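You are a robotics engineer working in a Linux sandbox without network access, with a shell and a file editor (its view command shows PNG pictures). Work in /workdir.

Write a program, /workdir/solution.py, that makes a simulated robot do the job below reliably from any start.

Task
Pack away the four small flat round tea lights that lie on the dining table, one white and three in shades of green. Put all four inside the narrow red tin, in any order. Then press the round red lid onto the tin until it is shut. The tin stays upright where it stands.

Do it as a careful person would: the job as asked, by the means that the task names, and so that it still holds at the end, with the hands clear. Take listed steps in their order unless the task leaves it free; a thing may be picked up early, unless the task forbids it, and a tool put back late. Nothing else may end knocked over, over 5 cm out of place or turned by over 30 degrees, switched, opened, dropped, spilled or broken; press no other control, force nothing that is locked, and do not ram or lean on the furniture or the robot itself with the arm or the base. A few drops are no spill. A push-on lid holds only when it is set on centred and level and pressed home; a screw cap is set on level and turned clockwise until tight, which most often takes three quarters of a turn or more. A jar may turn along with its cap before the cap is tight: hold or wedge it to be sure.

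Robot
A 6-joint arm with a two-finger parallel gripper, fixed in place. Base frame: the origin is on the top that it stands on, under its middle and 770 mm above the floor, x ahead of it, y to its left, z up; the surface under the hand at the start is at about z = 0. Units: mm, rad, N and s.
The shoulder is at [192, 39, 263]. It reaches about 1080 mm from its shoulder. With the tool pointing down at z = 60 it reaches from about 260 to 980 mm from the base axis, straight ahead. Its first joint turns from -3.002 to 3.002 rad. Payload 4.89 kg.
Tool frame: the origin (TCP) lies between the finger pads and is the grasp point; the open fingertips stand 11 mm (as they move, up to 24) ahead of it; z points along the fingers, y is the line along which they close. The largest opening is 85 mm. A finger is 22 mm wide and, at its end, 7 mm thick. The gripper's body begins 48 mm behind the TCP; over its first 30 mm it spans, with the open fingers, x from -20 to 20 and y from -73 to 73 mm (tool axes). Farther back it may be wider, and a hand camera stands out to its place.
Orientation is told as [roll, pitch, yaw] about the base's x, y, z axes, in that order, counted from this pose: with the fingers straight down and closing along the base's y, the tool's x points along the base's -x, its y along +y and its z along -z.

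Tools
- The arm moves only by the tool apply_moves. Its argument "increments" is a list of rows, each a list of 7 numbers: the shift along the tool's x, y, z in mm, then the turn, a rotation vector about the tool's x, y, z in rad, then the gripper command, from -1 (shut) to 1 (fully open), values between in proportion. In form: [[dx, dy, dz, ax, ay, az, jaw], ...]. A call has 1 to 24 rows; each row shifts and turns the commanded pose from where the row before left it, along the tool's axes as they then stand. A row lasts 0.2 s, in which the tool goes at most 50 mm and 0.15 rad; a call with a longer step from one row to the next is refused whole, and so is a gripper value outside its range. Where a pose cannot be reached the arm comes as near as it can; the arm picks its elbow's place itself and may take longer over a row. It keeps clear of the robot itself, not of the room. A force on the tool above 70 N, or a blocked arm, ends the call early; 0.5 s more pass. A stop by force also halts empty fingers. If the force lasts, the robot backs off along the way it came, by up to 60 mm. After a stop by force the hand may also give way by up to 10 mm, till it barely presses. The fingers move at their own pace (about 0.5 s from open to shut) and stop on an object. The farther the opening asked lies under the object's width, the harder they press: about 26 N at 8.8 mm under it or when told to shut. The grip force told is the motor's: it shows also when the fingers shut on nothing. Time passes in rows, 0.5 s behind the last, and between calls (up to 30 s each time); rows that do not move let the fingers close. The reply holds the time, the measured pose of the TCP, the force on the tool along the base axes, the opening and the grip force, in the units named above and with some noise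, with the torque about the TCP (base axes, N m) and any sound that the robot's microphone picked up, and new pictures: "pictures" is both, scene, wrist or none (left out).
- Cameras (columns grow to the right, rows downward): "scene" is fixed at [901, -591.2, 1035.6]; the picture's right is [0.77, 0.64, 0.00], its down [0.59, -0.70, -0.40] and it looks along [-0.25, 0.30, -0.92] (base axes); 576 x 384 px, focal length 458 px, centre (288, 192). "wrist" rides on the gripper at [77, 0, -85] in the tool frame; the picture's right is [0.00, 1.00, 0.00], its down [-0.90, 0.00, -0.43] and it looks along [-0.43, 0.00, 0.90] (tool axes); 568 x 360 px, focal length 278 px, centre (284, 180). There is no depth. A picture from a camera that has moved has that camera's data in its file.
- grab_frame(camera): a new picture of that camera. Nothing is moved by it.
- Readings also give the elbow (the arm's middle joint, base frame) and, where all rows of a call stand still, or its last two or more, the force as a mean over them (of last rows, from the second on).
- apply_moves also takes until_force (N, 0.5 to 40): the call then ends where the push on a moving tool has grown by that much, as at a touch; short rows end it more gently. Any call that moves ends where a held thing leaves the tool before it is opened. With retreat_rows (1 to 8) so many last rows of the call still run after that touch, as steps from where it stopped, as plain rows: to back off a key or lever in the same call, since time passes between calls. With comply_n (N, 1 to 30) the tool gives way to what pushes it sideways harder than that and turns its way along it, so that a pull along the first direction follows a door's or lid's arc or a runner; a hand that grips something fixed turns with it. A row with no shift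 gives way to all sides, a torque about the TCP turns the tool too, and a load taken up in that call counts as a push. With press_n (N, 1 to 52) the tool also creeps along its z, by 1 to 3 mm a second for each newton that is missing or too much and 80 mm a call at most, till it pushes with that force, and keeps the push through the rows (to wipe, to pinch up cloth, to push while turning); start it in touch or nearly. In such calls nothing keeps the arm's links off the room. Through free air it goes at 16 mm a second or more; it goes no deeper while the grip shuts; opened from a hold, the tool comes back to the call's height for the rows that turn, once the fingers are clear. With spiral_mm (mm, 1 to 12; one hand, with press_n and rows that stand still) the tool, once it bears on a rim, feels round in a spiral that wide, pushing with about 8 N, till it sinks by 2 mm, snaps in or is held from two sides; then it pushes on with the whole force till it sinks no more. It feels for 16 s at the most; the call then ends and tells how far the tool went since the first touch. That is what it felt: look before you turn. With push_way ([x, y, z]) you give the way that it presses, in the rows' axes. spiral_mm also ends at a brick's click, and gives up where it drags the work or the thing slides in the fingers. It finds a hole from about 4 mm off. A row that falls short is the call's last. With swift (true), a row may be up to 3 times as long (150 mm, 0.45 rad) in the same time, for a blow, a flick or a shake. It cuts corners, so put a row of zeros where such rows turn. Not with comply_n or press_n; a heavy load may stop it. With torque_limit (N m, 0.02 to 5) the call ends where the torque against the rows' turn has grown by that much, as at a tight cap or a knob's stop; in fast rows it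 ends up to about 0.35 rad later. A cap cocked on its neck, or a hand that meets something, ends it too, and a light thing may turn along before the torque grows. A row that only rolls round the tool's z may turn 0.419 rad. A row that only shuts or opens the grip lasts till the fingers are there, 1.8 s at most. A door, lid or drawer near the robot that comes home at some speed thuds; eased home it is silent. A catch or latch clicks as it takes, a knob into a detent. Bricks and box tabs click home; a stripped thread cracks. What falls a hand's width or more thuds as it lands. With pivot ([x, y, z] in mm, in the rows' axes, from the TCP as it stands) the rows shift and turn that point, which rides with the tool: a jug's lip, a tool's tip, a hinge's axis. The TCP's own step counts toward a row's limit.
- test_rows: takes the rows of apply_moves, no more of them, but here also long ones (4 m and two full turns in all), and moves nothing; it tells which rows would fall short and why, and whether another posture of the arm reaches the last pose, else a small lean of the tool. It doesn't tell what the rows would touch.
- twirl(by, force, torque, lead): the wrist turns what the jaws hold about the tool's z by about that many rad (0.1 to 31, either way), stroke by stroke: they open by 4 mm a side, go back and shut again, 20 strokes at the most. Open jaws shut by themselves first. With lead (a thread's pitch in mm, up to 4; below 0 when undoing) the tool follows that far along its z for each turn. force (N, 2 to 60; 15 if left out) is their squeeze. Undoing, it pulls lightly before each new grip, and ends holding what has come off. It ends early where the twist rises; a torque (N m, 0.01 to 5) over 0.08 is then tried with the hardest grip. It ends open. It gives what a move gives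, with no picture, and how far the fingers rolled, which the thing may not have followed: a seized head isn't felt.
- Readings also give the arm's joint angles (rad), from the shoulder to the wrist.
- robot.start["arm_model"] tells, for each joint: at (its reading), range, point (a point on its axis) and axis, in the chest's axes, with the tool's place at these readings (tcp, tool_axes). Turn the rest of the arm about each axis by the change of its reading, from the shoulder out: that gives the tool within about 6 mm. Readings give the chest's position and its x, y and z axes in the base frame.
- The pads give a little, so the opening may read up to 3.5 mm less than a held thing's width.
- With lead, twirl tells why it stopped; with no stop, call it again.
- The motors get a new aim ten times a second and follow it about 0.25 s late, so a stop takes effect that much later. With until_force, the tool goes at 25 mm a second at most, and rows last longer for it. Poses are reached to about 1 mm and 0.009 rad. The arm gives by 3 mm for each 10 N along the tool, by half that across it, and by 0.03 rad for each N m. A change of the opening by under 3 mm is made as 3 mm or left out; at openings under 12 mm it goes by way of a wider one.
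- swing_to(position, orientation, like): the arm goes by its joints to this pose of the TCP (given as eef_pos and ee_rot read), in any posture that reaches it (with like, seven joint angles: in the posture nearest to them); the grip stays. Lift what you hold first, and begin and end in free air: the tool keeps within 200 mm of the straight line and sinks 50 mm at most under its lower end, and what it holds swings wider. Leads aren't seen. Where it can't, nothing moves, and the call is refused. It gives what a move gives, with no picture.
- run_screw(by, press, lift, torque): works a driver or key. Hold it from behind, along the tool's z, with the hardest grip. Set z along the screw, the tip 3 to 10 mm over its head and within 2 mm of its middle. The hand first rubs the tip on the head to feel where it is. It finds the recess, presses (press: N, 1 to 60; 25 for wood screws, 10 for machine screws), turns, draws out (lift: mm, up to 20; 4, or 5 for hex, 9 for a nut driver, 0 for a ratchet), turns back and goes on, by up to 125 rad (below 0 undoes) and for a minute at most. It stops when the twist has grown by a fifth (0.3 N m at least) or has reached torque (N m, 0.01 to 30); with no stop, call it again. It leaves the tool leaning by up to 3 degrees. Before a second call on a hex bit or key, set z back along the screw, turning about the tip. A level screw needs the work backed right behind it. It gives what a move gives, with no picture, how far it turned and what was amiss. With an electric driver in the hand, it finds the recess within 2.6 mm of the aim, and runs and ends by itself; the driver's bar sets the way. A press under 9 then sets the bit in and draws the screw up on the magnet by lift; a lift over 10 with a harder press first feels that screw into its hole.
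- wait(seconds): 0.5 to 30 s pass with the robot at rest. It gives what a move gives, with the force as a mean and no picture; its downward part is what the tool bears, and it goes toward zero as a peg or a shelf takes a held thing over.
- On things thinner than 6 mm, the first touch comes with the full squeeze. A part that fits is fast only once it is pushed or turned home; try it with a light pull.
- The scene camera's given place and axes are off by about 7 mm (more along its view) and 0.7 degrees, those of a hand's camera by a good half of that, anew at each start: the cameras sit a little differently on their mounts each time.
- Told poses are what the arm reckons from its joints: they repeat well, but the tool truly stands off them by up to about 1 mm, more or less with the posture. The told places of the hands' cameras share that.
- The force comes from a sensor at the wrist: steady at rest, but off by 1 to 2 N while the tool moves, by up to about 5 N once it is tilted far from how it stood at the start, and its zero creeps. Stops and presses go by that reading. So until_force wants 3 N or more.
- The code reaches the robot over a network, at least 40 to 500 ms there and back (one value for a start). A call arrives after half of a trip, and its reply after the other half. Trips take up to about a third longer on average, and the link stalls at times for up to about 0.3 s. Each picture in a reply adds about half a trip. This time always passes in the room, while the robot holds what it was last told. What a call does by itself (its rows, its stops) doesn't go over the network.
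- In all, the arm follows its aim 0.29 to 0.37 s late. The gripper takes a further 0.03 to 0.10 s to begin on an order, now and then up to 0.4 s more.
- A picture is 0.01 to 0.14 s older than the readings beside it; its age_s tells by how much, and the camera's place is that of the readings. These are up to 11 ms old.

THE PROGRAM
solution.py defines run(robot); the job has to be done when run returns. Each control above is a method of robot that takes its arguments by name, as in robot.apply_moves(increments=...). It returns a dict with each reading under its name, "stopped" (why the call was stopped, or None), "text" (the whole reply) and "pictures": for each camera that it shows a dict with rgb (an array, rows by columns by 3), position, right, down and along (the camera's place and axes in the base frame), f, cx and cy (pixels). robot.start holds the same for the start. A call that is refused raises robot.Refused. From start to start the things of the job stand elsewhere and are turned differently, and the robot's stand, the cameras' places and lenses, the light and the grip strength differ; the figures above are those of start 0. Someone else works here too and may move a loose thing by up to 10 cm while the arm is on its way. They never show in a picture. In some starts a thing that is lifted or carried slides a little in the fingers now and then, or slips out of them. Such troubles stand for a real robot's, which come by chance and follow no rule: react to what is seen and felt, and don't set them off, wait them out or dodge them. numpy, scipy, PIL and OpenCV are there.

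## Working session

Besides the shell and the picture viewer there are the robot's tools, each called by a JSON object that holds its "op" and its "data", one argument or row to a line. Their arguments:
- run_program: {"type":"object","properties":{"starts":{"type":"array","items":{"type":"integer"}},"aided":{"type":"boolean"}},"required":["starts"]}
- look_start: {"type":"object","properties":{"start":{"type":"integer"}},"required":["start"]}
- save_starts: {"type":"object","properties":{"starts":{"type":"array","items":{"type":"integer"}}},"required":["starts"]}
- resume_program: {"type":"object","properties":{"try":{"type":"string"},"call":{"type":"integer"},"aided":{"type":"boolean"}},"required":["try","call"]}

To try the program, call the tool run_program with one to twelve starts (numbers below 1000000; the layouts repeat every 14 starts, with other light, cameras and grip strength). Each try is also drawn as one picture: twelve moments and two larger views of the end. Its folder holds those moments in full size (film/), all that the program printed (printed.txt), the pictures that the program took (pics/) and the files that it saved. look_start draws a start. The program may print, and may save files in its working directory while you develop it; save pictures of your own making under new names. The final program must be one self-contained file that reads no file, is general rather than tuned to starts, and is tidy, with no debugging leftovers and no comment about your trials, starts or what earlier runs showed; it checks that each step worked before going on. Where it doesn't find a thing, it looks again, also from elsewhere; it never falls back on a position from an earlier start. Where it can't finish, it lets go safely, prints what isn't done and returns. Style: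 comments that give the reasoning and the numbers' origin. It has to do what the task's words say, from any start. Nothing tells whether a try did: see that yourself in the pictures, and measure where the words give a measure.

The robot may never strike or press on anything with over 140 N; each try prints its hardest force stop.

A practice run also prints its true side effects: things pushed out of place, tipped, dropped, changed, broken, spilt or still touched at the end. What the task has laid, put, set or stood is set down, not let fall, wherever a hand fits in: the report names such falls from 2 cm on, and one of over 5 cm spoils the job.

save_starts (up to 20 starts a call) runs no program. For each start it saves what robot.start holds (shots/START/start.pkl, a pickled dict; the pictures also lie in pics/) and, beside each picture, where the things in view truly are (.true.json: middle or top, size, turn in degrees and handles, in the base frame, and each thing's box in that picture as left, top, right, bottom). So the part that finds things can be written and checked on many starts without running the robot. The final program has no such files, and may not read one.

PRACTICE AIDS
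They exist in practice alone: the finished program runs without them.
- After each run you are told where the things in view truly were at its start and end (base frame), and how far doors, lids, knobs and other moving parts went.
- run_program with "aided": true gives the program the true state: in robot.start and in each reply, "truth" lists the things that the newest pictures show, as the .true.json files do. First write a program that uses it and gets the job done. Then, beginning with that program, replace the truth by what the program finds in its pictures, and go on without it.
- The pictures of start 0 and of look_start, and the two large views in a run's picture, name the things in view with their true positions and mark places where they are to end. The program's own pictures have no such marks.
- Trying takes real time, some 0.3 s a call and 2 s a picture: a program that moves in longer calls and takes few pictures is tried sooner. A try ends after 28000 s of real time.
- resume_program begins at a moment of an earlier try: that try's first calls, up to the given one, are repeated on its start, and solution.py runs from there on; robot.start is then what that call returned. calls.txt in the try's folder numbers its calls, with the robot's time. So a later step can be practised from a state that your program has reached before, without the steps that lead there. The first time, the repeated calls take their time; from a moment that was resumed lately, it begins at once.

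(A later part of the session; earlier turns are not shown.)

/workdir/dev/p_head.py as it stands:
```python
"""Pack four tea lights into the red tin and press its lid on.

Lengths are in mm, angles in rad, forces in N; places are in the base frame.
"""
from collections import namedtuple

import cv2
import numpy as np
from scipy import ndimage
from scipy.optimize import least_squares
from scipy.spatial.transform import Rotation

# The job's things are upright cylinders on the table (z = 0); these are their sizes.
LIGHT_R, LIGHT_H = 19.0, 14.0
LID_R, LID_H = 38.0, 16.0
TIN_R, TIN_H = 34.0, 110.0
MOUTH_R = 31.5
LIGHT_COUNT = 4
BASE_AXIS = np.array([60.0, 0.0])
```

```bash
cd /workdir && cat dev/p_arm.py
```

```text
# ---------------------------------------------------------------- the arm's shape and reach

# Link lengths and joint offsets, from robot.start["arm_model"].
SHOULDER_Z, UPPER_ARM, FOREARM = 263.0, 425.0, 392.0
SIDE_OFFSET, WRIST_SIDE, WRIST_LINK, HAND_LENGTH = 134.0, 127.0, 100.0, 242.0
MAX_SPAN = 811.0   # shoulder to wrist with the elbow still bent by 0.24 rad
MAX_ROLL = 2.88    # the last joint ends at 2.97
FINGER_HALF = 11.0
TRAVEL_Z = 140.0   # fingertip height on the way: 30 mm over the tin, the tallest thing near the work


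def wrapped(angle):
    return (angle + np.pi) % (2 * np.pi) - np.pi


def tip_length(opening):
    """How far the fingertips stand ahead of the TCP: they swing on 57 mm links (11 open, 24 shut)."""
    return np.sqrt(57.15 ** 2 - (opening / 2 - 5.2) ** 2) - 32.3


class Pose(namedtuple("Pose", "tcp yaw pitch")):
    """A hand pose whose fingers close level. Pitch leans the hand with its camera on the upper side."""

    @property
    def axes(self):
        return Rotation.from_euler("yz", [self.pitch, self.yaw]).as_matrix() @ np.diag([-1.0, 1.0, -1.0])

    @property
    def wrist_centre(self):
        return self.tcp - HAND_LENGTH * self.axes[:, 2]

    def shifted(self, x=0.0, y=0.0, z=0.0):
        return self._replace(tcp=self.tcp + [x, y, z])

    def tip_z(self, opening):
        """Height of the fingers' lowest corner."""
        return self.tcp[2] - tip_length(opening) * np.cos(self.pitch) - FINGER_HALF * abs(np.sin(self.pitch))

    def with_tips_at(self, z, opening):
        return self.shifted(z=z - self.tip_z(opening))


def pinch_pose(xy, yaw, pitch, tip_z, width):
    pinch = [np.interp(np.degrees(pitch), [0, 20, 40, 55], [0, -2, -8, -FINGER_HALF]), 0, tip_length(width)]
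    axes = Pose(None, yaw, pitch).axes
    return Pose(at_height(xy, 0.0) - axes @ pinch, yaw, pitch).with_tips_at(tip_z, width)


class Posture:
    """Where the arm's joints stand for a pose (elbow up), solved in closed form."""

    def __init__(self, pose):
        axes, self.centre = pose.axes, pose.wrist_centre
        out = self.centre[:2] - BASE_AXIS
        self.bearing, self.distance = np.arctan2(out[1], out[0]), np.linalg.norm(out)
        heading = self.bearing - np.arcsin(min(SIDE_OFFSET / self.distance, 1.0))
        self.left = np.array([-np.sin(heading), np.cos(heading), 0.0])
        self.link = np.cross(axes[:, 2], self.left)
        self.link /= np.linalg.norm(self.link)
        self.wrist = self.centre - WRIST_LINK * self.link
        self.shoulder = at_height(BASE_AXIS, SHOULDER_Z) + SIDE_OFFSET * self.left
        self.span = np.linalg.norm(self.wrist - self.shoulder)
        self.roll = np.arctan2(np.cross(-self.link, axes[:, 0]) @ axes[:, 2], -self.link @ axes[:, 0])
        self.reachable = 250 < self.span <= MAX_SPAN and abs(self.roll) <= MAX_ROLL

    def link_centres(self):
        """Points along the forearm and the wrist's three housings."""
        along = (self.wrist - self.shoulder) / self.span
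        run = (self.span ** 2 + UPPER_ARM ** 2 - FOREARM ** 2) / (2 * self.span)
        elbow = self.shoulder + run * along + np.sqrt(max(UPPER_ARM ** 2 - run ** 2, 0)) * np.cross(along, self.left)
        side = WRIST_SIDE * self.left
        ends = [(elbow - side, self.wrist - side), (self.wrist - 1.2 * side, self.wrist),
                (self.wrist - 25 * self.link, self.centre)]
        return np.concatenate([np.linspace(a, b, 16) for a, b in ends])


LINK_RADIUS = 46.0


def hand_points(opening):
    """Points that fill the hand, in the tool frame; its boxes are measured in side views of it."""
    def box(*spans):
        ticks = [np.linspace(a, b, int(np.ceil((b - a) / 12)) + 1) for a, b in spans]
        return np.stack(np.meshgrid(*ticks), axis=-1).reshape(-1, 3)

    half, tip = opening / 2, tip_length(opening)
    pad = box((-FINGER_HALF, FINGER_HALF), (half, half + 8), (tip - 38, tip))
    back = box((-8, 8), (half + 8, half + 14), (tip - 38, tip - 6))
    finger = np.concatenate([pad, back])
    linkage = box((-20, 20), (-73, 73), (-100, tip - 38))
    barrel = at_height(np.tile(39 * unit_circle(16), (12, 1, 1)), np.linspace(-240, -100, 12)[:, None]).reshape(-1, 3)
    rear_box = box((-56, -32), (-19, 19), (-124, -84))
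    camera = box((38, 99), (-16, 16), (-132, -84))
    return np.concatenate([finger, finger * [1, -1, 1], linkage, barrel, rear_box, camera])


def gap(points, obstacles):
    """Least distance from the points to upright cylinders (x, y, radius, height); below 0 inside."""
    aside = np.linalg.norm(points[:, None, :2] - obstacles[:, :2], axis=2) - obstacles[:, 2]
    above = points[:, 2:] - obstacles[:, 3]
    return np.min(np.hypot(np.maximum(aside, 0), np.maximum(above, 0)) + np.minimum(np.maximum(aside, above), 0))


def clearance(pose, hand, obstacles):
    return min(gap(pose.tcp + hand @ pose.axes.T, obstacles),
               gap(Posture(pose).link_centres(), obstacles) - LINK_RADIUS)


def path_between(start, goal, step):
    """Poses from start to goal, at most `step` mm and 0.14 rad apart.

    The wrist goes round the base, which keeps it within reach, and the hand turns
    the way that does not cross the end of the last joint's range.
    """
    a, b = Posture(start), Posture(goal)
    swing = wrapped(b.bearing) - wrapped(a.bearing)
    natural = swing - (b.roll - a.roll)
    turn = natural + wrapped(goal.yaw - start.yaw - natural)

    def pose_at(t):
        bearing, distance = a.bearing + t * swing, a.distance + t * (b.distance - a.distance)
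        pose = Pose(np.zeros(3), start.yaw + t * turn, start.pitch + t * (goal.pitch - start.pitch))
        xy = BASE_AXIS + distance * np.array([np.cos(bearing), np.sin(bearing)]) + HAND_LENGTH * pose.axes[:2, 2]
        return pose._replace(tcp=at_height(xy, start.tcp[2] + t * (goal.tcp[2] - start.tcp[2])))

    speed = 20 * np.linalg.norm(np.diff([pose_at(t).tcp for t in np.linspace(0, 1, 21)], axis=0), axis=1).max()
    count = int(np.ceil(max(speed / step, np.hypot(turn, goal.pitch - start.pitch) / 0.14, 1)))
    return [pose_at(k / count) for k in range(1, count + 1)]


# ---------------------------------------------------------------- moving

class Lost(Exception):
    """The held thing has left the fingers."""


class Blocked(Exception):
    """A move through what should be free air was stopped."""


class Arm:
    """Moves in base-frame poses, and keeps the newest readings."""

    def __init__(self, robot):
        self.robot = robot
        self.reading = robot.start
        self.asked = 85.0
        self.held_width = None

    @property
    def tcp(self):
        return np.array(self.reading["eef_pos"], float)

    @property
    def axes(self):
        return Rotation.from_euler("xyz", self.reading["ee_rot"]).as_matrix() @ np.diag([-1.0, 1.0, -1.0])

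    @property
    def pose(self):
        return Pose(self.tcp, self.reading["ee_rot"][2], self.reading["ee_rot"][1])

    @property
    def opening(self):
        return self.reading["grip_width"]

    def send(self, steps, **options):
        jaw = float(np.clip(self.asked / 42.5 - 1, -1, 1))
        self.reading = self.robot.apply_moves(increments=[[*map(float, s), jaw] for s in steps], **options)
        if self.held_width and self.opening < self.held_width - 5:
            self.held_width = None
            raise Lost
        return self.reading["stopped"]

    def follow(self, poses, **options):
        """Go through the poses, from the measured one on. Returns why it was stopped, or None."""
        for first in range(0, len(poses), 24):
            tcp, axes, steps = self.tcp, self.axes, []
            for pose in poses[first:first + 24]:
                turn = Rotation.from_matrix(axes.T @ pose.axes).as_rotvec()
                shift = axes.T @ (pose.tcp - tcp)
                turn *= min(1.0, 0.149 / max(np.linalg.norm(turn), 1e-9))
                shift *= min(1.0, 49.9 / max(np.linalg.norm(shift), 1e-9))
                steps.append([*shift, *turn])
                tcp, axes = tcp + axes @ shift, axes @ Rotation.from_rotvec(turn).as_matrix()
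            stopped = self.send(steps, **options)
            if stopped:
                return stopped
        return None

    def move(self, *goals, within=3.0):
        """Go through free air by way of the goals, and end within so many mm of the last."""
        poses = [self.pose]
        for goal in goals:
            poses += path_between(poses[-1], goal, 35.0 if self.held_width else 44.0)
        poses = poses[1:]
        for _ in range(4):
            stopped = self.follow(poses)
            if stopped:
                raise Blocked(stopped)
            if np.linalg.norm(self.tcp - goals[-1].tcp) <= within:
                return
            poses = path_between(self.pose, goals[-1], 35.0)

    def travel(self, goal, within=3.0):
        """Rise to travelling height, cross over, and sink to the goal."""
        def raised(pose):
            return pose.shifted(z=max(0.0, TRAVEL_Z - pose.tip_z(min(self.opening, self.asked))))

        stages = [raised(self.pose), raised(goal), goal]
        if stages[0].tcp[2] > stages[1].tcp[2] + 100:
            stages.insert(1, stages[1].shifted(z=100))
        self.move(*stages, within=within)

    def lower(self, goal, force=5.0):
        """Go to the goal slowly; True if something is touched on the way."""
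        return bool(self.follow(path_between(self.pose, goal, 2.5), until_force=force))

    def set_opening(self, opening):
        self.asked, self.held_width = opening, None
        self.send([np.zeros(6)])

    def grip(self, width):
        """Shut on a thing this wide; True if it is held."""
        self.set_opening(width - 10)
        if abs(self.opening - width) < 4:
            self.held_width = self.opening
        return self.held_width is not None

    def picture(self, camera):
        self.send([np.zeros(6)], pictures=camera)
        return self.reading["pictures"]
```

```bash
cd /workdir && cat dev/p_job.py && cat dev/p_log.py && cat dev/show.py && ls runs
```

```text
# ---------------------------------------------------------------- the job

SURE = 0.8
LIGHT_OPENING = 56.0
GRIP_TIP_Z = 2.5
YAWS = np.radians(np.arange(0, 360, 5))
PITCHES = np.radians(np.arange(0, 60, 5))


class GiveUp(Exception):
    pass


def distance(a, b):
    return float(np.linalg.norm(np.subtract(a, b)))


def camera_side(pose):
    """The level direction from the TCP toward the hand camera."""
    return -np.array([np.cos(pose.yaw), np.sin(pose.yaw), 0.0])


def upright_pose(xy, tip_z, roll, ahead=0.0):
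    out = xy - BASE_AXIS
    yaw = np.arctan2(out[1], out[0]) - np.arcsin(SIDE_OFFSET / np.linalg.norm(out)) - roll
    pose = pinch_pose(xy, yaw, 0.0, tip_z, 85.0)
    pose = pose.shifted(*(-ahead * camera_side(pose)))
    while Posture(pose).span > MAX_SPAN:
        pose = pose.shifted(*(-5 * out / np.linalg.norm(out)))
    return pose


def fit_mount(sightings):
    def misfit(p):
        rims = [Camera(picture, p[:6]).on_level(c.pixels, c.heights) for picture, c in sightings]
        off = np.linalg.norm(np.concatenate(rims) - p[6:8], axis=1) - p[8]
        return np.concatenate([off, p[:3] / 4.0, p[3:6] / 0.007, [(p[8] - MOUTH_R) / 0.7]])

    fit = least_squares(misfit, [*np.zeros(6), *sightings[0][1].xy, MOUTH_R], x_scale=[1, 1, 1, .005, .005, .005, 1, 1, 1])
    return fit.x[:6], fit.x[6:8], np.sqrt(np.mean(fit.fun[:-7] ** 2))


class Job:
    def __init__(self, robot):
        self.arm = Arm(robot)
        self.mount = np.zeros(6)
        self.scene_shift = np.zeros(2)
        self.tin = self.lid = None
        self.lights = []
        self.packed = 0
        self.shut = False

    def note(self, view, shift=0.0):
        seen = {}
        for shape in (MOUTH, LID, LIGHT):
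            seen[shape] = [c.xy + shift for c in view.find(shape) if c.support >= SURE]
        if seen[MOUTH]:
            self.tin = seen[MOUTH][0]
        if seen[LID]:
            self.lid = seen[LID][0]
        for xy in seen[LIGHT]:
            self.lights = [old for old in self.lights if distance(old, xy) > 25] + [xy]
        return seen

    def look_scene(self):
        return self.note(View(self.arm.picture("scene")["scene"]), self.scene_shift)

    def look_wrist(self):
        return View(self.arm.picture("wrist")["wrist"], self.mount)

    def obstacles(self, target):
        things = [(self.tin, TIN_R, TIN_H), (self.lid, LID_R, LID_H)] + [(xy, LIGHT_R, LIGHT_H) for xy in self.lights]
        return np.array([[*xy, r, h] for xy, r, h in things if xy is not None and distance(xy, target) > 25])

    def calibrate(self):
        scene_tin = self.tin
        for _ in range(3):
            sightings = []
            for tip_z, roll, ahead in ((200, 0.0, 0), (140, -1.6, 0), (140, 0.0, -10), (140, 1.6, 0), (170, 2.7, 45)):
                self.arm.travel(upright_pose(self.tin, tip_z, roll, ahead))
                view = self.look_wrist()
                mouths = [c for c in view.find(MOUTH) if c.support > 0.6]
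                if mouths:
                    self.tin = mouths[0].xy
                    sightings.append((view.picture, mouths[0]))
            if len(sightings) >= 4:
                mount, tin, rms = fit_mount(sightings)
                print("mount", mount.round(4), tin.round(1), round(rms, 2), len(sightings))
                if rms < 0.6:
                    self.mount, self.tin = mount, tin
                    if distance(tin, scene_tin) < 45:
                        self.scene_shift = tin - scene_tin
                    self.lights = [xy + self.scene_shift for xy in self.lights]
                    if self.lid is not None:
                        self.lid = self.lid + self.scene_shift
                    return
        raise GiveUp("no calibration")

    def plan_grasp(self, xy, width, opening, pitches=PITCHES):
        hand, obstacles = hand_points(opening), self.obstacles(xy)
        roll_now = Posture(self.arm.pose).roll
        best, least = None, np.inf
        for pitch in pitches:
            for yaw in YAWS:
                pose = pinch_pose(xy, yaw, pitch, GRIP_TIP_Z, width)
                posture = Posture(pose)
                cost = np.degrees(pitch) + abs(posture.roll - roll_now)
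                if cost < least and posture.reachable and Posture(pose.with_tips_at(TRAVEL_Z, opening)).reachable:
                    room = clearance(pose, hand, obstacles)
                    cost += 3 * max(0, 12 - room) + 0.3 * max(0, 30 - room)
                    if room > 2 and cost < least:
                        best, least = pose, cost
        return best, least

    def pick(self, shape, xy, opening, pitches=PITCHES):
        arm, width = self.arm, 2 * shape.radius
        for _ in range(4):
            grasp, _ = self.plan_grasp(xy, width, opening, pitches)
            if grasp is None:
                return None
            arm.asked = opening
            arm.travel(grasp.with_tips_at(TRAVEL_Z, width))
            near = [p for p in self.note(self.look_wrist())[shape] if distance(p, xy) < 25]
            if not near:
                print("not there", xy)
                self.lights = [p for p in self.lights if distance(p, xy) > 25]
                return None
            moved, xy = distance(near[0], xy), near[0]
            if moved < 10:
                break
        grasp, _ = self.plan_grasp(xy, width, opening, pitches)
        if grasp is None:
            return None
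        arm.travel(grasp.with_tips_at(35, width))
        circle = self.look_wrist().outline(shape, xy)
        if circle is None or circle.support < 0.55 or distance(circle.xy, xy) > 6:
            print("moved late", circle and circle.xy)
            return None
        print("pick", xy.round(1), circle.xy.round(1), round(circle.support, 2), "pitch", round(np.degrees(grasp.pitch)))
        grasp = pinch_pose(circle.xy, grasp.yaw, grasp.pitch, GRIP_TIP_Z, width)
        arm.move(grasp.with_tips_at(22, width), within=1.0)
        if arm.lower(grasp):
            print("touched", arm.tcp)
            return None
        if not arm.grip(width):
            print("missed", arm.opening)
            arm.set_opening(opening)
            return None
        self.lights = [p for p in self.lights if distance(p, xy) > 25]
        return grasp

    def plan_over_tin(self, pitches, width, ahead):
        roll_now = Posture(self.arm.pose).roll
        for pitch in pitches:
            options = []
            for yaw in YAWS:
                over = pinch_pose(self.tin, yaw, pitch, TRAVEL_Z, width)
                look = over.shifted(*(-ahead * camera_side(over)))
                if all(Posture(p).reachable for p in (over, look, over.shifted(z=8))):
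                    options.append((abs(Posture(over).roll - roll_now), over, look))
            if options:
                return min(options, key=lambda o: o[0])[1:]
        return None

    def sight_tin(self, pitches, width, ahead):
        for _ in range(4):
            plan = self.plan_over_tin(pitches, width, ahead)
            if plan is None:
                raise GiveUp("tin out of reach")
            over, look = plan
            self.arm.travel(look)
            view = self.look_wrist()
            mouths = [c for c in view.find(MOUTH) if c.support > 0.6]
            if not mouths:
                print("tin not seen")
                self.look_scene()
                continue
            moved, self.tin = distance(mouths[0].xy, self.tin), mouths[0].xy
            print("tin", self.tin.round(1), round(mouths[0].support, 2))
            if moved < 10:
                return pinch_pose(self.tin, over.yaw, over.pitch, TRAVEL_Z, width), view
        raise GiveUp("tin not found")

    def put_in_tin(self, grasp):
        arm, width = self.arm, 2 * LIGHT_R
        for _ in range(3):
            over, _ = self.sight_tin(PITCHES[PITCHES >= grasp.pitch], width, 45)
            arm.move(over.with_tips_at(128, width), within=1.5)
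            view = self.look_wrist()
            mouth = view.outline(MOUTH, self.tin)
            top = arm.pose.tip_z(width) - GRIP_TIP_Z + LIGHT_H
            held = view.outline(LIGHT._replace(top=top, foot=top), self.tin)
            print("over", mouth and (mouth.xy.round(1), round(mouth.support, 2)), "held", held and (held.xy.round(1), round(held.radius, 1), round(held.support, 2)), arm.opening)
            if arm.lower(over.with_tips_at(TIN_H + 1.5, width)):
                print("touched at tin", arm.tcp)
                continue
            arm.set_opening(arm.opening + 6)
            print("released", arm.reading.get("heard"))
            self.packed += 1
            return
        raise GiveUp("could not lower into tin")

    def pack_lights(self):
        for _ in range(12):
            if self.packed == LIGHT_COUNT:
                return
            if not self.lights:
                self.arm.travel(upright_pose(BASE_AXIS + (self.tin - BASE_AXIS) * 400 / distance(self.tin, BASE_AXIS), 300, 0.0))
                self.look_scene()
                if not self.lights:
                    raise GiveUp("a tea light is not found")
            xy = min(self.lights, key=lambda p: self.plan_grasp(p, 2 * LIGHT_R, LIGHT_OPENING)[1])
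            try:
                grasp = self.pick(LIGHT, xy, LIGHT_OPENING)
                if grasp:
                    self.put_in_tin(grasp)
            except Lost:
                print("LOST light", self.arm.tcp, self.arm.reading["text"][-300:])
                self.arm.set_opening(LIGHT_OPENING)
                self.arm.picture("both")

    def close_tin(self):
        arm, width = self.arm, 2 * LID_R
        for _ in range(4):
            try:
                grasp = self.pick(LID, self.lid, 85.0)
                if grasp is None:
                    arm.travel(upright_pose(BASE_AXIS + (self.tin - BASE_AXIS) * 400 / distance(self.tin, BASE_AXIS), 300, 0.0))
                    self.look_scene()
                    continue
                over, view = self.sight_tin([grasp.pitch], width, 65)
                top = arm.pose.tip_z(width) - GRIP_TIP_Z + LID_H
                held = view.outline(LID._replace(top=top, foot=top - LID_H), arm.tcp[:2])
                print("lid held", held and ((held.xy - arm.tcp[:2]).round(1), round(held.radius, 1), round(held.support, 2)), arm.opening)
                if held:
                    over = over.shifted(*(arm.tcp[:2] - held.xy))
                arm.move(over.with_tips_at(120, width), within=0.6)
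                arm.picture("wrist")
                touched = arm.lower(over.with_tips_at(92, width), 4.0)
                print("lid touch", touched, arm.tcp, arm.pose.tip_z(width) - GRIP_TIP_Z)
                arm.send([np.zeros(6)] * 10, press_n=20)
                print("pressed", arm.tcp, arm.reading.get("heard"), arm.reading["contact_force"])
                arm.set_opening(85.0)
                arm.move(arm.pose.shifted(z=100))
                arm.picture("wrist")
                self.shut = True
                return
            except Lost:
                print("LOST lid", self.arm.tcp, self.arm.reading["text"][-300:])
                arm.set_opening(85.0)
                arm.picture("both")


def run(robot):
    job = Job(robot)
    try:
        job.note(View(robot.start["pictures"]["scene"]))
        job.calibrate()
        job.pack_lights()
        job.close_tin()
    except (GiveUp, Blocked) as reason:
        print("Not done:", reason)


import pickle, traceback
class Spy:
    def __init__(s, robot):
        s.r, s.start, s.Refused, s.log, s.n = robot, robot.start, robot.Refused, [dict(robot.start, call=0)], 0
        s.known = list(robot.start.get('truth', []))
    def __getattr__(s, name):
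        def call(**kw):
            r = getattr(s.r, name)(**kw); s.n += 1
            s.log.append(dict(r, call=s.n, name=name, args=kw))
            if r.get('heard') and 'snap' not in r['heard']: print('      [%d heard %s]' % (s.n, r['heard']))
            if r.get('stopped') and 'as much as was asked' not in r['stopped']: print('      [%d stopped %s]' % (s.n, r['stopped']))
            return r
        return call
_run = run
def run(robot):
    spy = Spy(robot)
    try: _run(spy)
    finally: pickle.dump(spy.log, open('log.pkl', 'wb'))
import pickle,sys
exec(open('dev/p_head.py').read()+open('dev/p_vis.py').read()+open('dev/p_arm.py').read())
# usage: show.py colour run:call[:cam] ...
ims=[];col=sys.argv[1]
for a in sys.argv[2:]:
    r,c,*cam=a.split(':');cam=(cam or ['wrist'])[0]
    L=pickle.load(open(f'runs/{r}/log.pkl','rb'))
    l=[l for l in L if l['call']>=int(c) and cam in (l.get('pictures') or {})][0]
    v=View(l['pictures'][cam]);print(r,l['call'],l['eef_pos'],l['grip_width'])
    im=cv2.resize(v.picture['rgb'],(568,360))
    if col!='-': im=np.vstack([im,cv2.resize((v.masks[col]*255).astype('u1'),(568,360))[...,None].repeat(3,2)])
    ims.append(im)
while len(ims)>3 and len(ims)%3: ims.append(ims[0]*0)
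cv2.imwrite('my/a.png',np.vstack([np.hstack(ims[k:k+3]) for k in range(0,len(ims),3)])[:,:,::-1])
002_start8
003_start10
004_start7
008_start0
008_start8
009_start0
009_start8
010_start1
010_start2
010_start3
010_start4
010_start5
010_start6
010_start8
010_start9
```

```bash
cd /workdir && ls runs/010_start2 runs/010_start2/film | head -40; cat runs/010_start2/printed.txt; cat runs/010_start8/printed.txt
```

```text
runs/010_start2:
calls.txt
film
film.png
log.pkl
pics
printed.txt
solution.py

runs/010_start2/film:
00_0s.png
01_22s.png
02_35s.png
03_52s.png
04_65s.png
05_82s.png
06_90s.png
07_107s.png
08_121s.png
09_141s.png
10_159s.png
11_185s.png
mount [-1.4046e+00  4.2651e+00  2.0704e+00  2.1000e-03 -3.9000e-03 -2.1000e-03] [180.1 697.6] 0.23 5
moved late None
not there [101.88105988 572.96308882]
pick [114.9 475.3] [114.4 475.4] 1.0 pitch 0
tin [180.5 697.5] 0.97
over None held (array([180.8, 697.3]), np.float64(19.0), np.float64(0.75)) 36.7
      [29 heard thud]
released thud
pick [390.4 671.6] [390.2 671.7] 1.0 pitch 0
tin [180.3 697.6] 0.97
over None held (array([180.9, 696.6]), np.float64(19.0), np.float64(0.75)) 37.7
released None
pick [299.7 814. ] [299. 814.] 1.0 pitch 0
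      [50 stopped stopped in row 5: the held thing left the tool; the commanded pose is now the measured one]
LOST light [289.9 802.4 163.8] 8, 1.569, 2.693]
elbow: [201.0, 315.9, 509.9]
joints allow a turn about the tool's z of: [0.349, -5.76]
chest position: [-0.1, 0.2, 263.0]
chest axes: [[1.0, 0.0001, 0.0], [-0.0001, 1.0, 0.0], [0.0, 0.0, 1.0]]
stopped in row 5: the held thing left the tool; the commanded pose is now the measured one
pick [292.  912.4] [292.1 912.8] 1.0 pitch 10
tin [180.5 697.5] 0.93
over None held (array([181.1, 698.3]), np.float64(18.8), np.float64(0.85)) 36.7
released None
pick [301.2 813.3] [301.  813.6] 1.0 pitch 0
      [73 heard thud]
      [73 stopped stopped in row 7: the held thing left the tool; the commanded pose is now the measured one]
LOST light [249.8 748.6 163.1] 71, 2.681]
elbow: [177.0, 276.8, 564.0]
joints allow a turn about the tool's z of: [0.349, -5.585]
chest position: [-0.1, 0.2, 263.0]
chest axes: [[1.0, 0.0, 0.0], [0.0, 1.0, 0.0], [0.0, 0.0, 1.0]]
heard: thud
stopped in row 7: the held thing left the tool; the commanded pose is now the measured one
pick [293.1 809.3] [292.9 809.3] 1.0 pitch 0
tin [179.7 697.9] 0.96
over None held (array([179.4, 696.5]), np.float64(18.9), np.float64(0.71)) 38.1
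released None
pick [311.8 565.9] [311.9 565.4] 0.94 pitch 0
tin [179.7 697.8] 0.75
lid held (array([ 0.3, -0.9]), np.float64(37.0), np.float64(1.0)) 75.5
lid touch True [179.  698.9 116.3] 99.29954594237358
pressed [179.2 699.5 112.6] snap [0.7, -1.5, 18.8]
mount [ 9.8500e-02 -6.8024e+00  6.0575e+00 -1.1200e-02  4.2000e-03  1.1000e-03] [906.6 224.8] 0.14 5
pick [830.7 460.3] [831.3 460.5] 0.99 pitch 0
tin [906.8 224.8] 1.0
over None held (array([910.4, 226.2]), np.float64(17.9), np.float64(0.79)) 36.8
      [23 heard thud]
released thud
pick [1050.7  148.7] [1050.9  148.9] 1.0 pitch 25
tin [906.6 224.9] 0.96
over None held (array([906.9, 224.4]), np.float64(18.5), np.float64(0.81)) 37.2
released None
pick [1028.9  226.6] [1029.2  226.3] 0.99 pitch 25
tin [906.8 225. ] 0.89
over None held (array([907.7, 224.3]), np.float64(18.6), np.float64(0.85)) 37.2
released None
pick [1092.7  205.4] [1092.9  205.6] 1.0 pitch 45
tin [906.8 224.9] 0.79
over (array([907. , 224.8]), np.float64(0.53)) held (array([908.2, 224.4]), np.float64(18.3), np.float64(0.79)) 36.8
released None
pick [920.4 128.6] [920.6 129. ] 0.71 pitch 0
tin [906.6 224.9] 0.82
lid held (array([0.7, 0.1]), np.float64(37.0), np.float64(0.78)) 76.0
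lid touch True [905.8 225.2 116.4] 99.36661124386788
pressed [906.8 225.5 114.6] snap [-4.0, -1.1, 19.8]
```

View /workdir/start0/pics/000_scene.png

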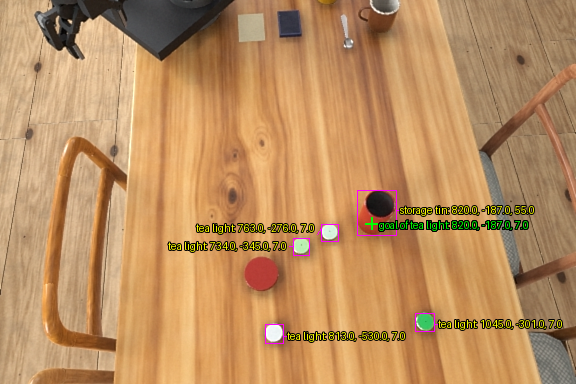

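View /workdir/runs/010_start2/film.png

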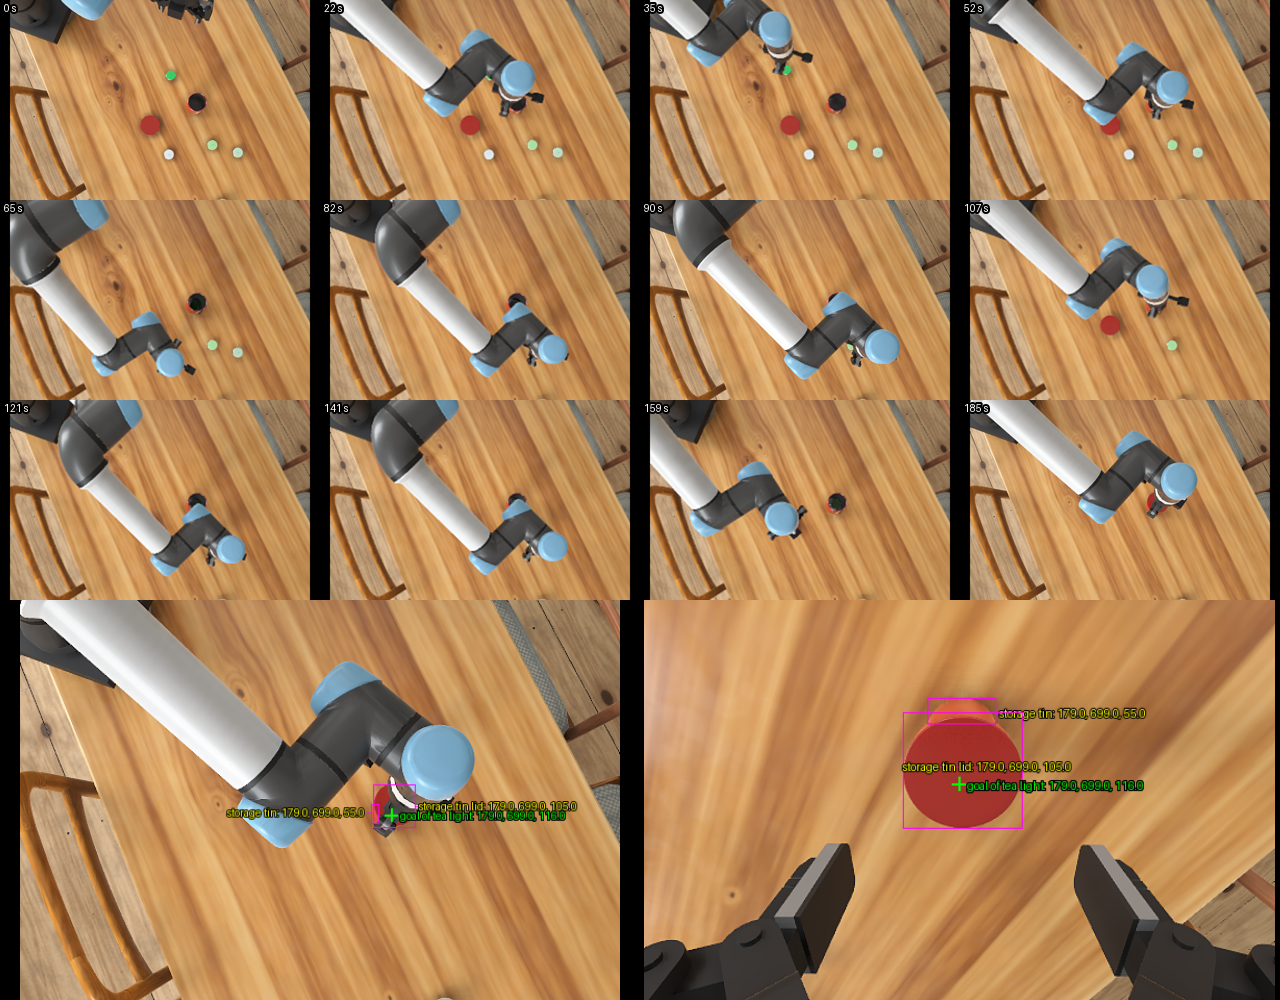

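```bash
cd /workdir && cat runs/010_start2/calls.txt | cut -c1-160 | sed -n 40,110p; cat shots/8/pics/*scene*.true.json | head -c 1500
```

```text
40 71.3 s apply_moves
41 73.6 s apply_moves
42 74.8 s apply_moves
43 77.0 s apply_moves
44 78.0 s apply_moves
45 80.0 s apply_moves
46 81.0 s apply_moves
47 82.0 s apply_moves
48 84.6 s apply_moves
49 86.4 s apply_moves
50 88.3 s apply_moves
51 89.5 s apply_moves
52 90.5 s apply_moves
53 92.6 s apply_moves
54 93.6 s apply_moves
55 95.6 s apply_moves
56 96.6 s apply_moves
57 97.7 s apply_moves
58 100.1 s apply_moves
59 101.3 s apply_moves
60 104.9 s apply_moves
61 105.9 s apply_moves
62 107.2 s apply_moves
63 108.2 s apply_moves
64 110.5 s apply_moves
65 111.7 s apply_moves
66 113.8 s apply_moves
67 114.8 s apply_moves
68 116.8 s apply_moves
69 117.8 s apply_moves
70 118.8 s apply_moves
71 121.2 s apply_moves
72 123.0 s apply_moves
73 125.0 s apply_moves
74 126.4 s apply_moves
75 127.4 s apply_moves
76 132.6 s apply_moves
77 133.5 s apply_moves
78 137.9 s apply_moves
79 138.9 s apply_moves
80 140.9 s apply_moves
81 141.9 s apply_moves
82 143.1 s apply_moves
83 145.5 s apply_moves
84 146.7 s apply_moves
85 149.3 s apply_moves
86 150.3 s apply_moves
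87 151.8 s apply_moves
88 152.8 s apply_moves
89 155.1 s apply_moves
90 156.3 s apply_moves
91 158.5 s apply_moves
92 159.5 s apply_moves
93 161.6 s apply_moves
94 162.6 s apply_moves
95 163.6 s apply_moves
96 166.0 s apply_moves
97 167.2 s apply_moves
98 170.4 s apply_moves
99 171.4 s apply_moves
100 172.7 s apply_moves
101 173.7 s apply_moves
102 176.6 s apply_moves
103 179.4 s apply_moves
104 181.0 s apply_moves
105 182.4 s apply_moves
106 183.5 s apply_moves
107 184.5 s apply_moves
{"time_s": 0.0, "things": [{"name": "tea light", "centre": [830.0, 461.0, 7.0], "size": [38.0, 38.0, 14.0], "yaw": 32.0, "tilt": 0, "foot_top_z": [0.0, 14.0], "box": [139, 146, 155, 161]}, {"name": "storage tin", "centre": [906.0, 226.0, 55.0], "size": [68.0, 68.0, 110.0], "yaw": 85.0, "tilt": 0, "foot_top_z": [0.0, 110.0], "box": [219, 103, 250, 138]}, {"name": "tea light", "centre": [1092.0, 207.0, 7.0], "size": [38.0, 38.0, 14.0], "yaw": -5.0, "tilt": 0, "foot_top_z": [0.0, 14.0], "box": [236, 46, 251, 62]}, {"name": "tea light", "centre": [1028.0, 228.0, 7.0], "size": [38.0, 38.0, 14.0], "yaw": -122.0, "tilt": 0, "foot_top_z": [0.0, 14.0], "box": [229, 70, 243, 86]}, {"name": "tea light", "centre": [1050.0, 150.0, 7.0], "size": [38.0, 38.0, 14.0], "yaw": -90.0, "tilt": 0, "foot_top_z": [0.0, 14.0], "box": [258, 62, 273, 78]}]}
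```

```bash
cd /workdir && cat > dev/t_slide.py <<'E'
import pickle,sys,glob
exec(open('dev/p_head.py').read()+open('dev/p_vis.py').read()+open('dev/p_arm.py').read())
for d in sorted(glob.glob(sys.argv[1])):
    L=pickle.load(open(d+'/log.pkl','rb'))
    out=[]
    for l in L:
        if not l.get('pictures') or l['grasp_force']<5: continue
        tcp=np.array(l['eef_pos']);R=Rotation.from_euler('z',l['ee_rot'][2]).as_matrix()
        for t in l.get('truth',[]):
            if t['name'] in('tea light','storage tin lid') and np.linalg.norm(np.array(t['centre'])-tcp)<40:
                o=R.T@(np.array(t['centre'])-tcp)
                out.append('%s%d(%.0f,%.0f,%.0f|t%d p%.0f)'%('L' if t['name']=='tea light' else 'D',l['call'],*o,t['tilt'],np.degrees(l['ee_rot'][1])))
    print(d,' '.join(out))
E
python3 dev/t_slide.py 'runs/0[01][09]*'; python3 dev/show.py - 010_start8:19 010_start8:21 010_start2:100 010_start2:102 010_start8:64 010_start8:78
```

```text
runs/009_start0 L19(0,-0,-18|t0 p0) L21(0,0,-19|t0 p0) L32(-0,-0,-18|t1 p-0) L34(0,-1,-18|t0 p0) L53(-1,-1,-18|t0 p0) L55(-1,-0,-18|t0 p0) L66(-8,-1,-20|t1 p30) L68(-8,-1,-21|t0 p30)
runs/009_start8 L20(-0,-1,-19|t1 p-0) L22(-1,-1,-18|t1 p0) L33(-7,-0,-21|t1 p25) L35(-6,-1,-21|t0 p25) L46(-6,-1,-21|t0 p25) L48(-6,-0,-21|t0 p25) L59(-11,-0,-20|t0 p45) L61(-10,-0,-19|t0 p45)
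runs/010_start1 L19(-0,-0,-18|t1 p0) L21(0,-0,-19|t1 p0) L32(0,-0,-18|t1 p-0) L34(-0,-0,-18|t1 p0) L45(-1,-1,-19|t1 p5) L47(-1,0,-19|t0 p5) L58(-8,0,-22|t1 p30) L60(-8,-0,-21|t0 p30) D71(-1,0,-9|t1 p-0) D73(-1,-0,-8|t1 p-0)
runs/010_start2 L25(-1,-1,-18|t1 p-0) L27(-1,0,-18|t0 p0) L38(1,-0,-18|t0 p-0) L40(1,-0,-18|t1 p0) L61(-3,-0,-20|t0 p10) L63(-4,-0,-20|t0 p10) L86(-0,0,-19|t1 p0) L88(1,0,-19|t0 p-0) D99(-0,1,-10|t1 p0) D101(0,-0,-9|t1 p-0)
runs/010_start3 L25(2,-1,-20|t0 p-0) L27(2,-2,-19|t0 p0) L38(2,-2,-19|t0 p0) L40(2,-1,-19|t0 p0) L51(2,-1,-19|t0 p-0) L53(2,-1,-18|t0 p0) L65(-2,-1,-20|t0 p10) L67(-2,-1,-20|t0 p10) D78(1,-1,-9|t0 p0) D80(1,-1,-9|t0 p0)
runs/010_start4 L19(0,-0,-18|t0 p0) L21(1,-0,-18|t0 p0) L32(0,0,-17|t1 p-0) L34(0,0,-17|t1 p0) L45(-6,-1,-21|t0 p15) L47(-5,1,-21|t0 p15) L58(-8,-0,-22|t0 p25) L60(-7,-0,-22|t0 p25) D71(0,-0,-9|t1 p0) D73(-0,-1,-10|t1 p-0)
runs/010_start5 L19(-1,-0,-19|t0 p-0) L21(-0,0,-19|t0 p0) L32(-1,-0,-18|t0 p-0) L34(-2,0,-18|t0 p-0) L45(1,-1,-20|t0 p-0) L47(-0,1,-20|t0 p0) L58(-3,-1,-20|t1 p10) L60(-3,0,-20|t0 p10) D71(-2,-0,-9|t0 p0) D73(-1,0,-10|t0 p0)
runs/010_start6 L19(1,-0,-20|t0 p0) L21(1,-0,-19|t0 p0) L32(-1,0,-19|t0 p5) L34(-1,-0,-20|t0 p5) L45(-0,1,-21|t0 p5) L47(-0,-0,-20|t0 p5) L58(-5,0,-22|t1 p20) L60(-5,-0,-23|t0 p20) D71(1,-0,-9|t1 p0) D73(1,0,-9|t1 p0)
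runs/010_start8 L19(0,-1,-22|t0 p-0) L21(1,-1,-22|t0 p0) L32(-6,-1,-22|t0 p25) L34(-7,-0,-22|t0 p25) L45(-6,-0,-21|t1 p25) L47(-6,-1,-20|t1 p25) L58(-11,-1,-21|t1 p45) L60(-11,-1,-21|t1 p45) D72(-0,-1,-10|t0 p-0) D77(0,-1,-10|t0 p0)
runs/010_start9 L19(2,0,-18|t1 p-0) L21(1,0,-18|t0 p0) L32(-2,0,-20|t0 p15) L34(-4,1,-20|t0 p15) L46(-1,0,-20|t1 p5) L48(-1,-0,-20|t0 p5) L59(-7,1,-21|t1 p30) L61(-8,0,-21|t0 p30) D72(0,1,-9|t0 p0) D74(0,0,-8|t0 p-0)
010_start8 19 [868.9, 198.5, 163.9] 36.8
010_start8 21 [907.0, 224.8, 150.7] 36.8
010_start2 101 [179.9, 698.0, 134.2] 75.5
010_start2 107 [178.9, 699.9, 212.9] 85.3
010_start8 64 [920.8, 128.3, 154.2] 85.2
010_start8 83 [907.0, 225.6, 214.6] 85.2
```

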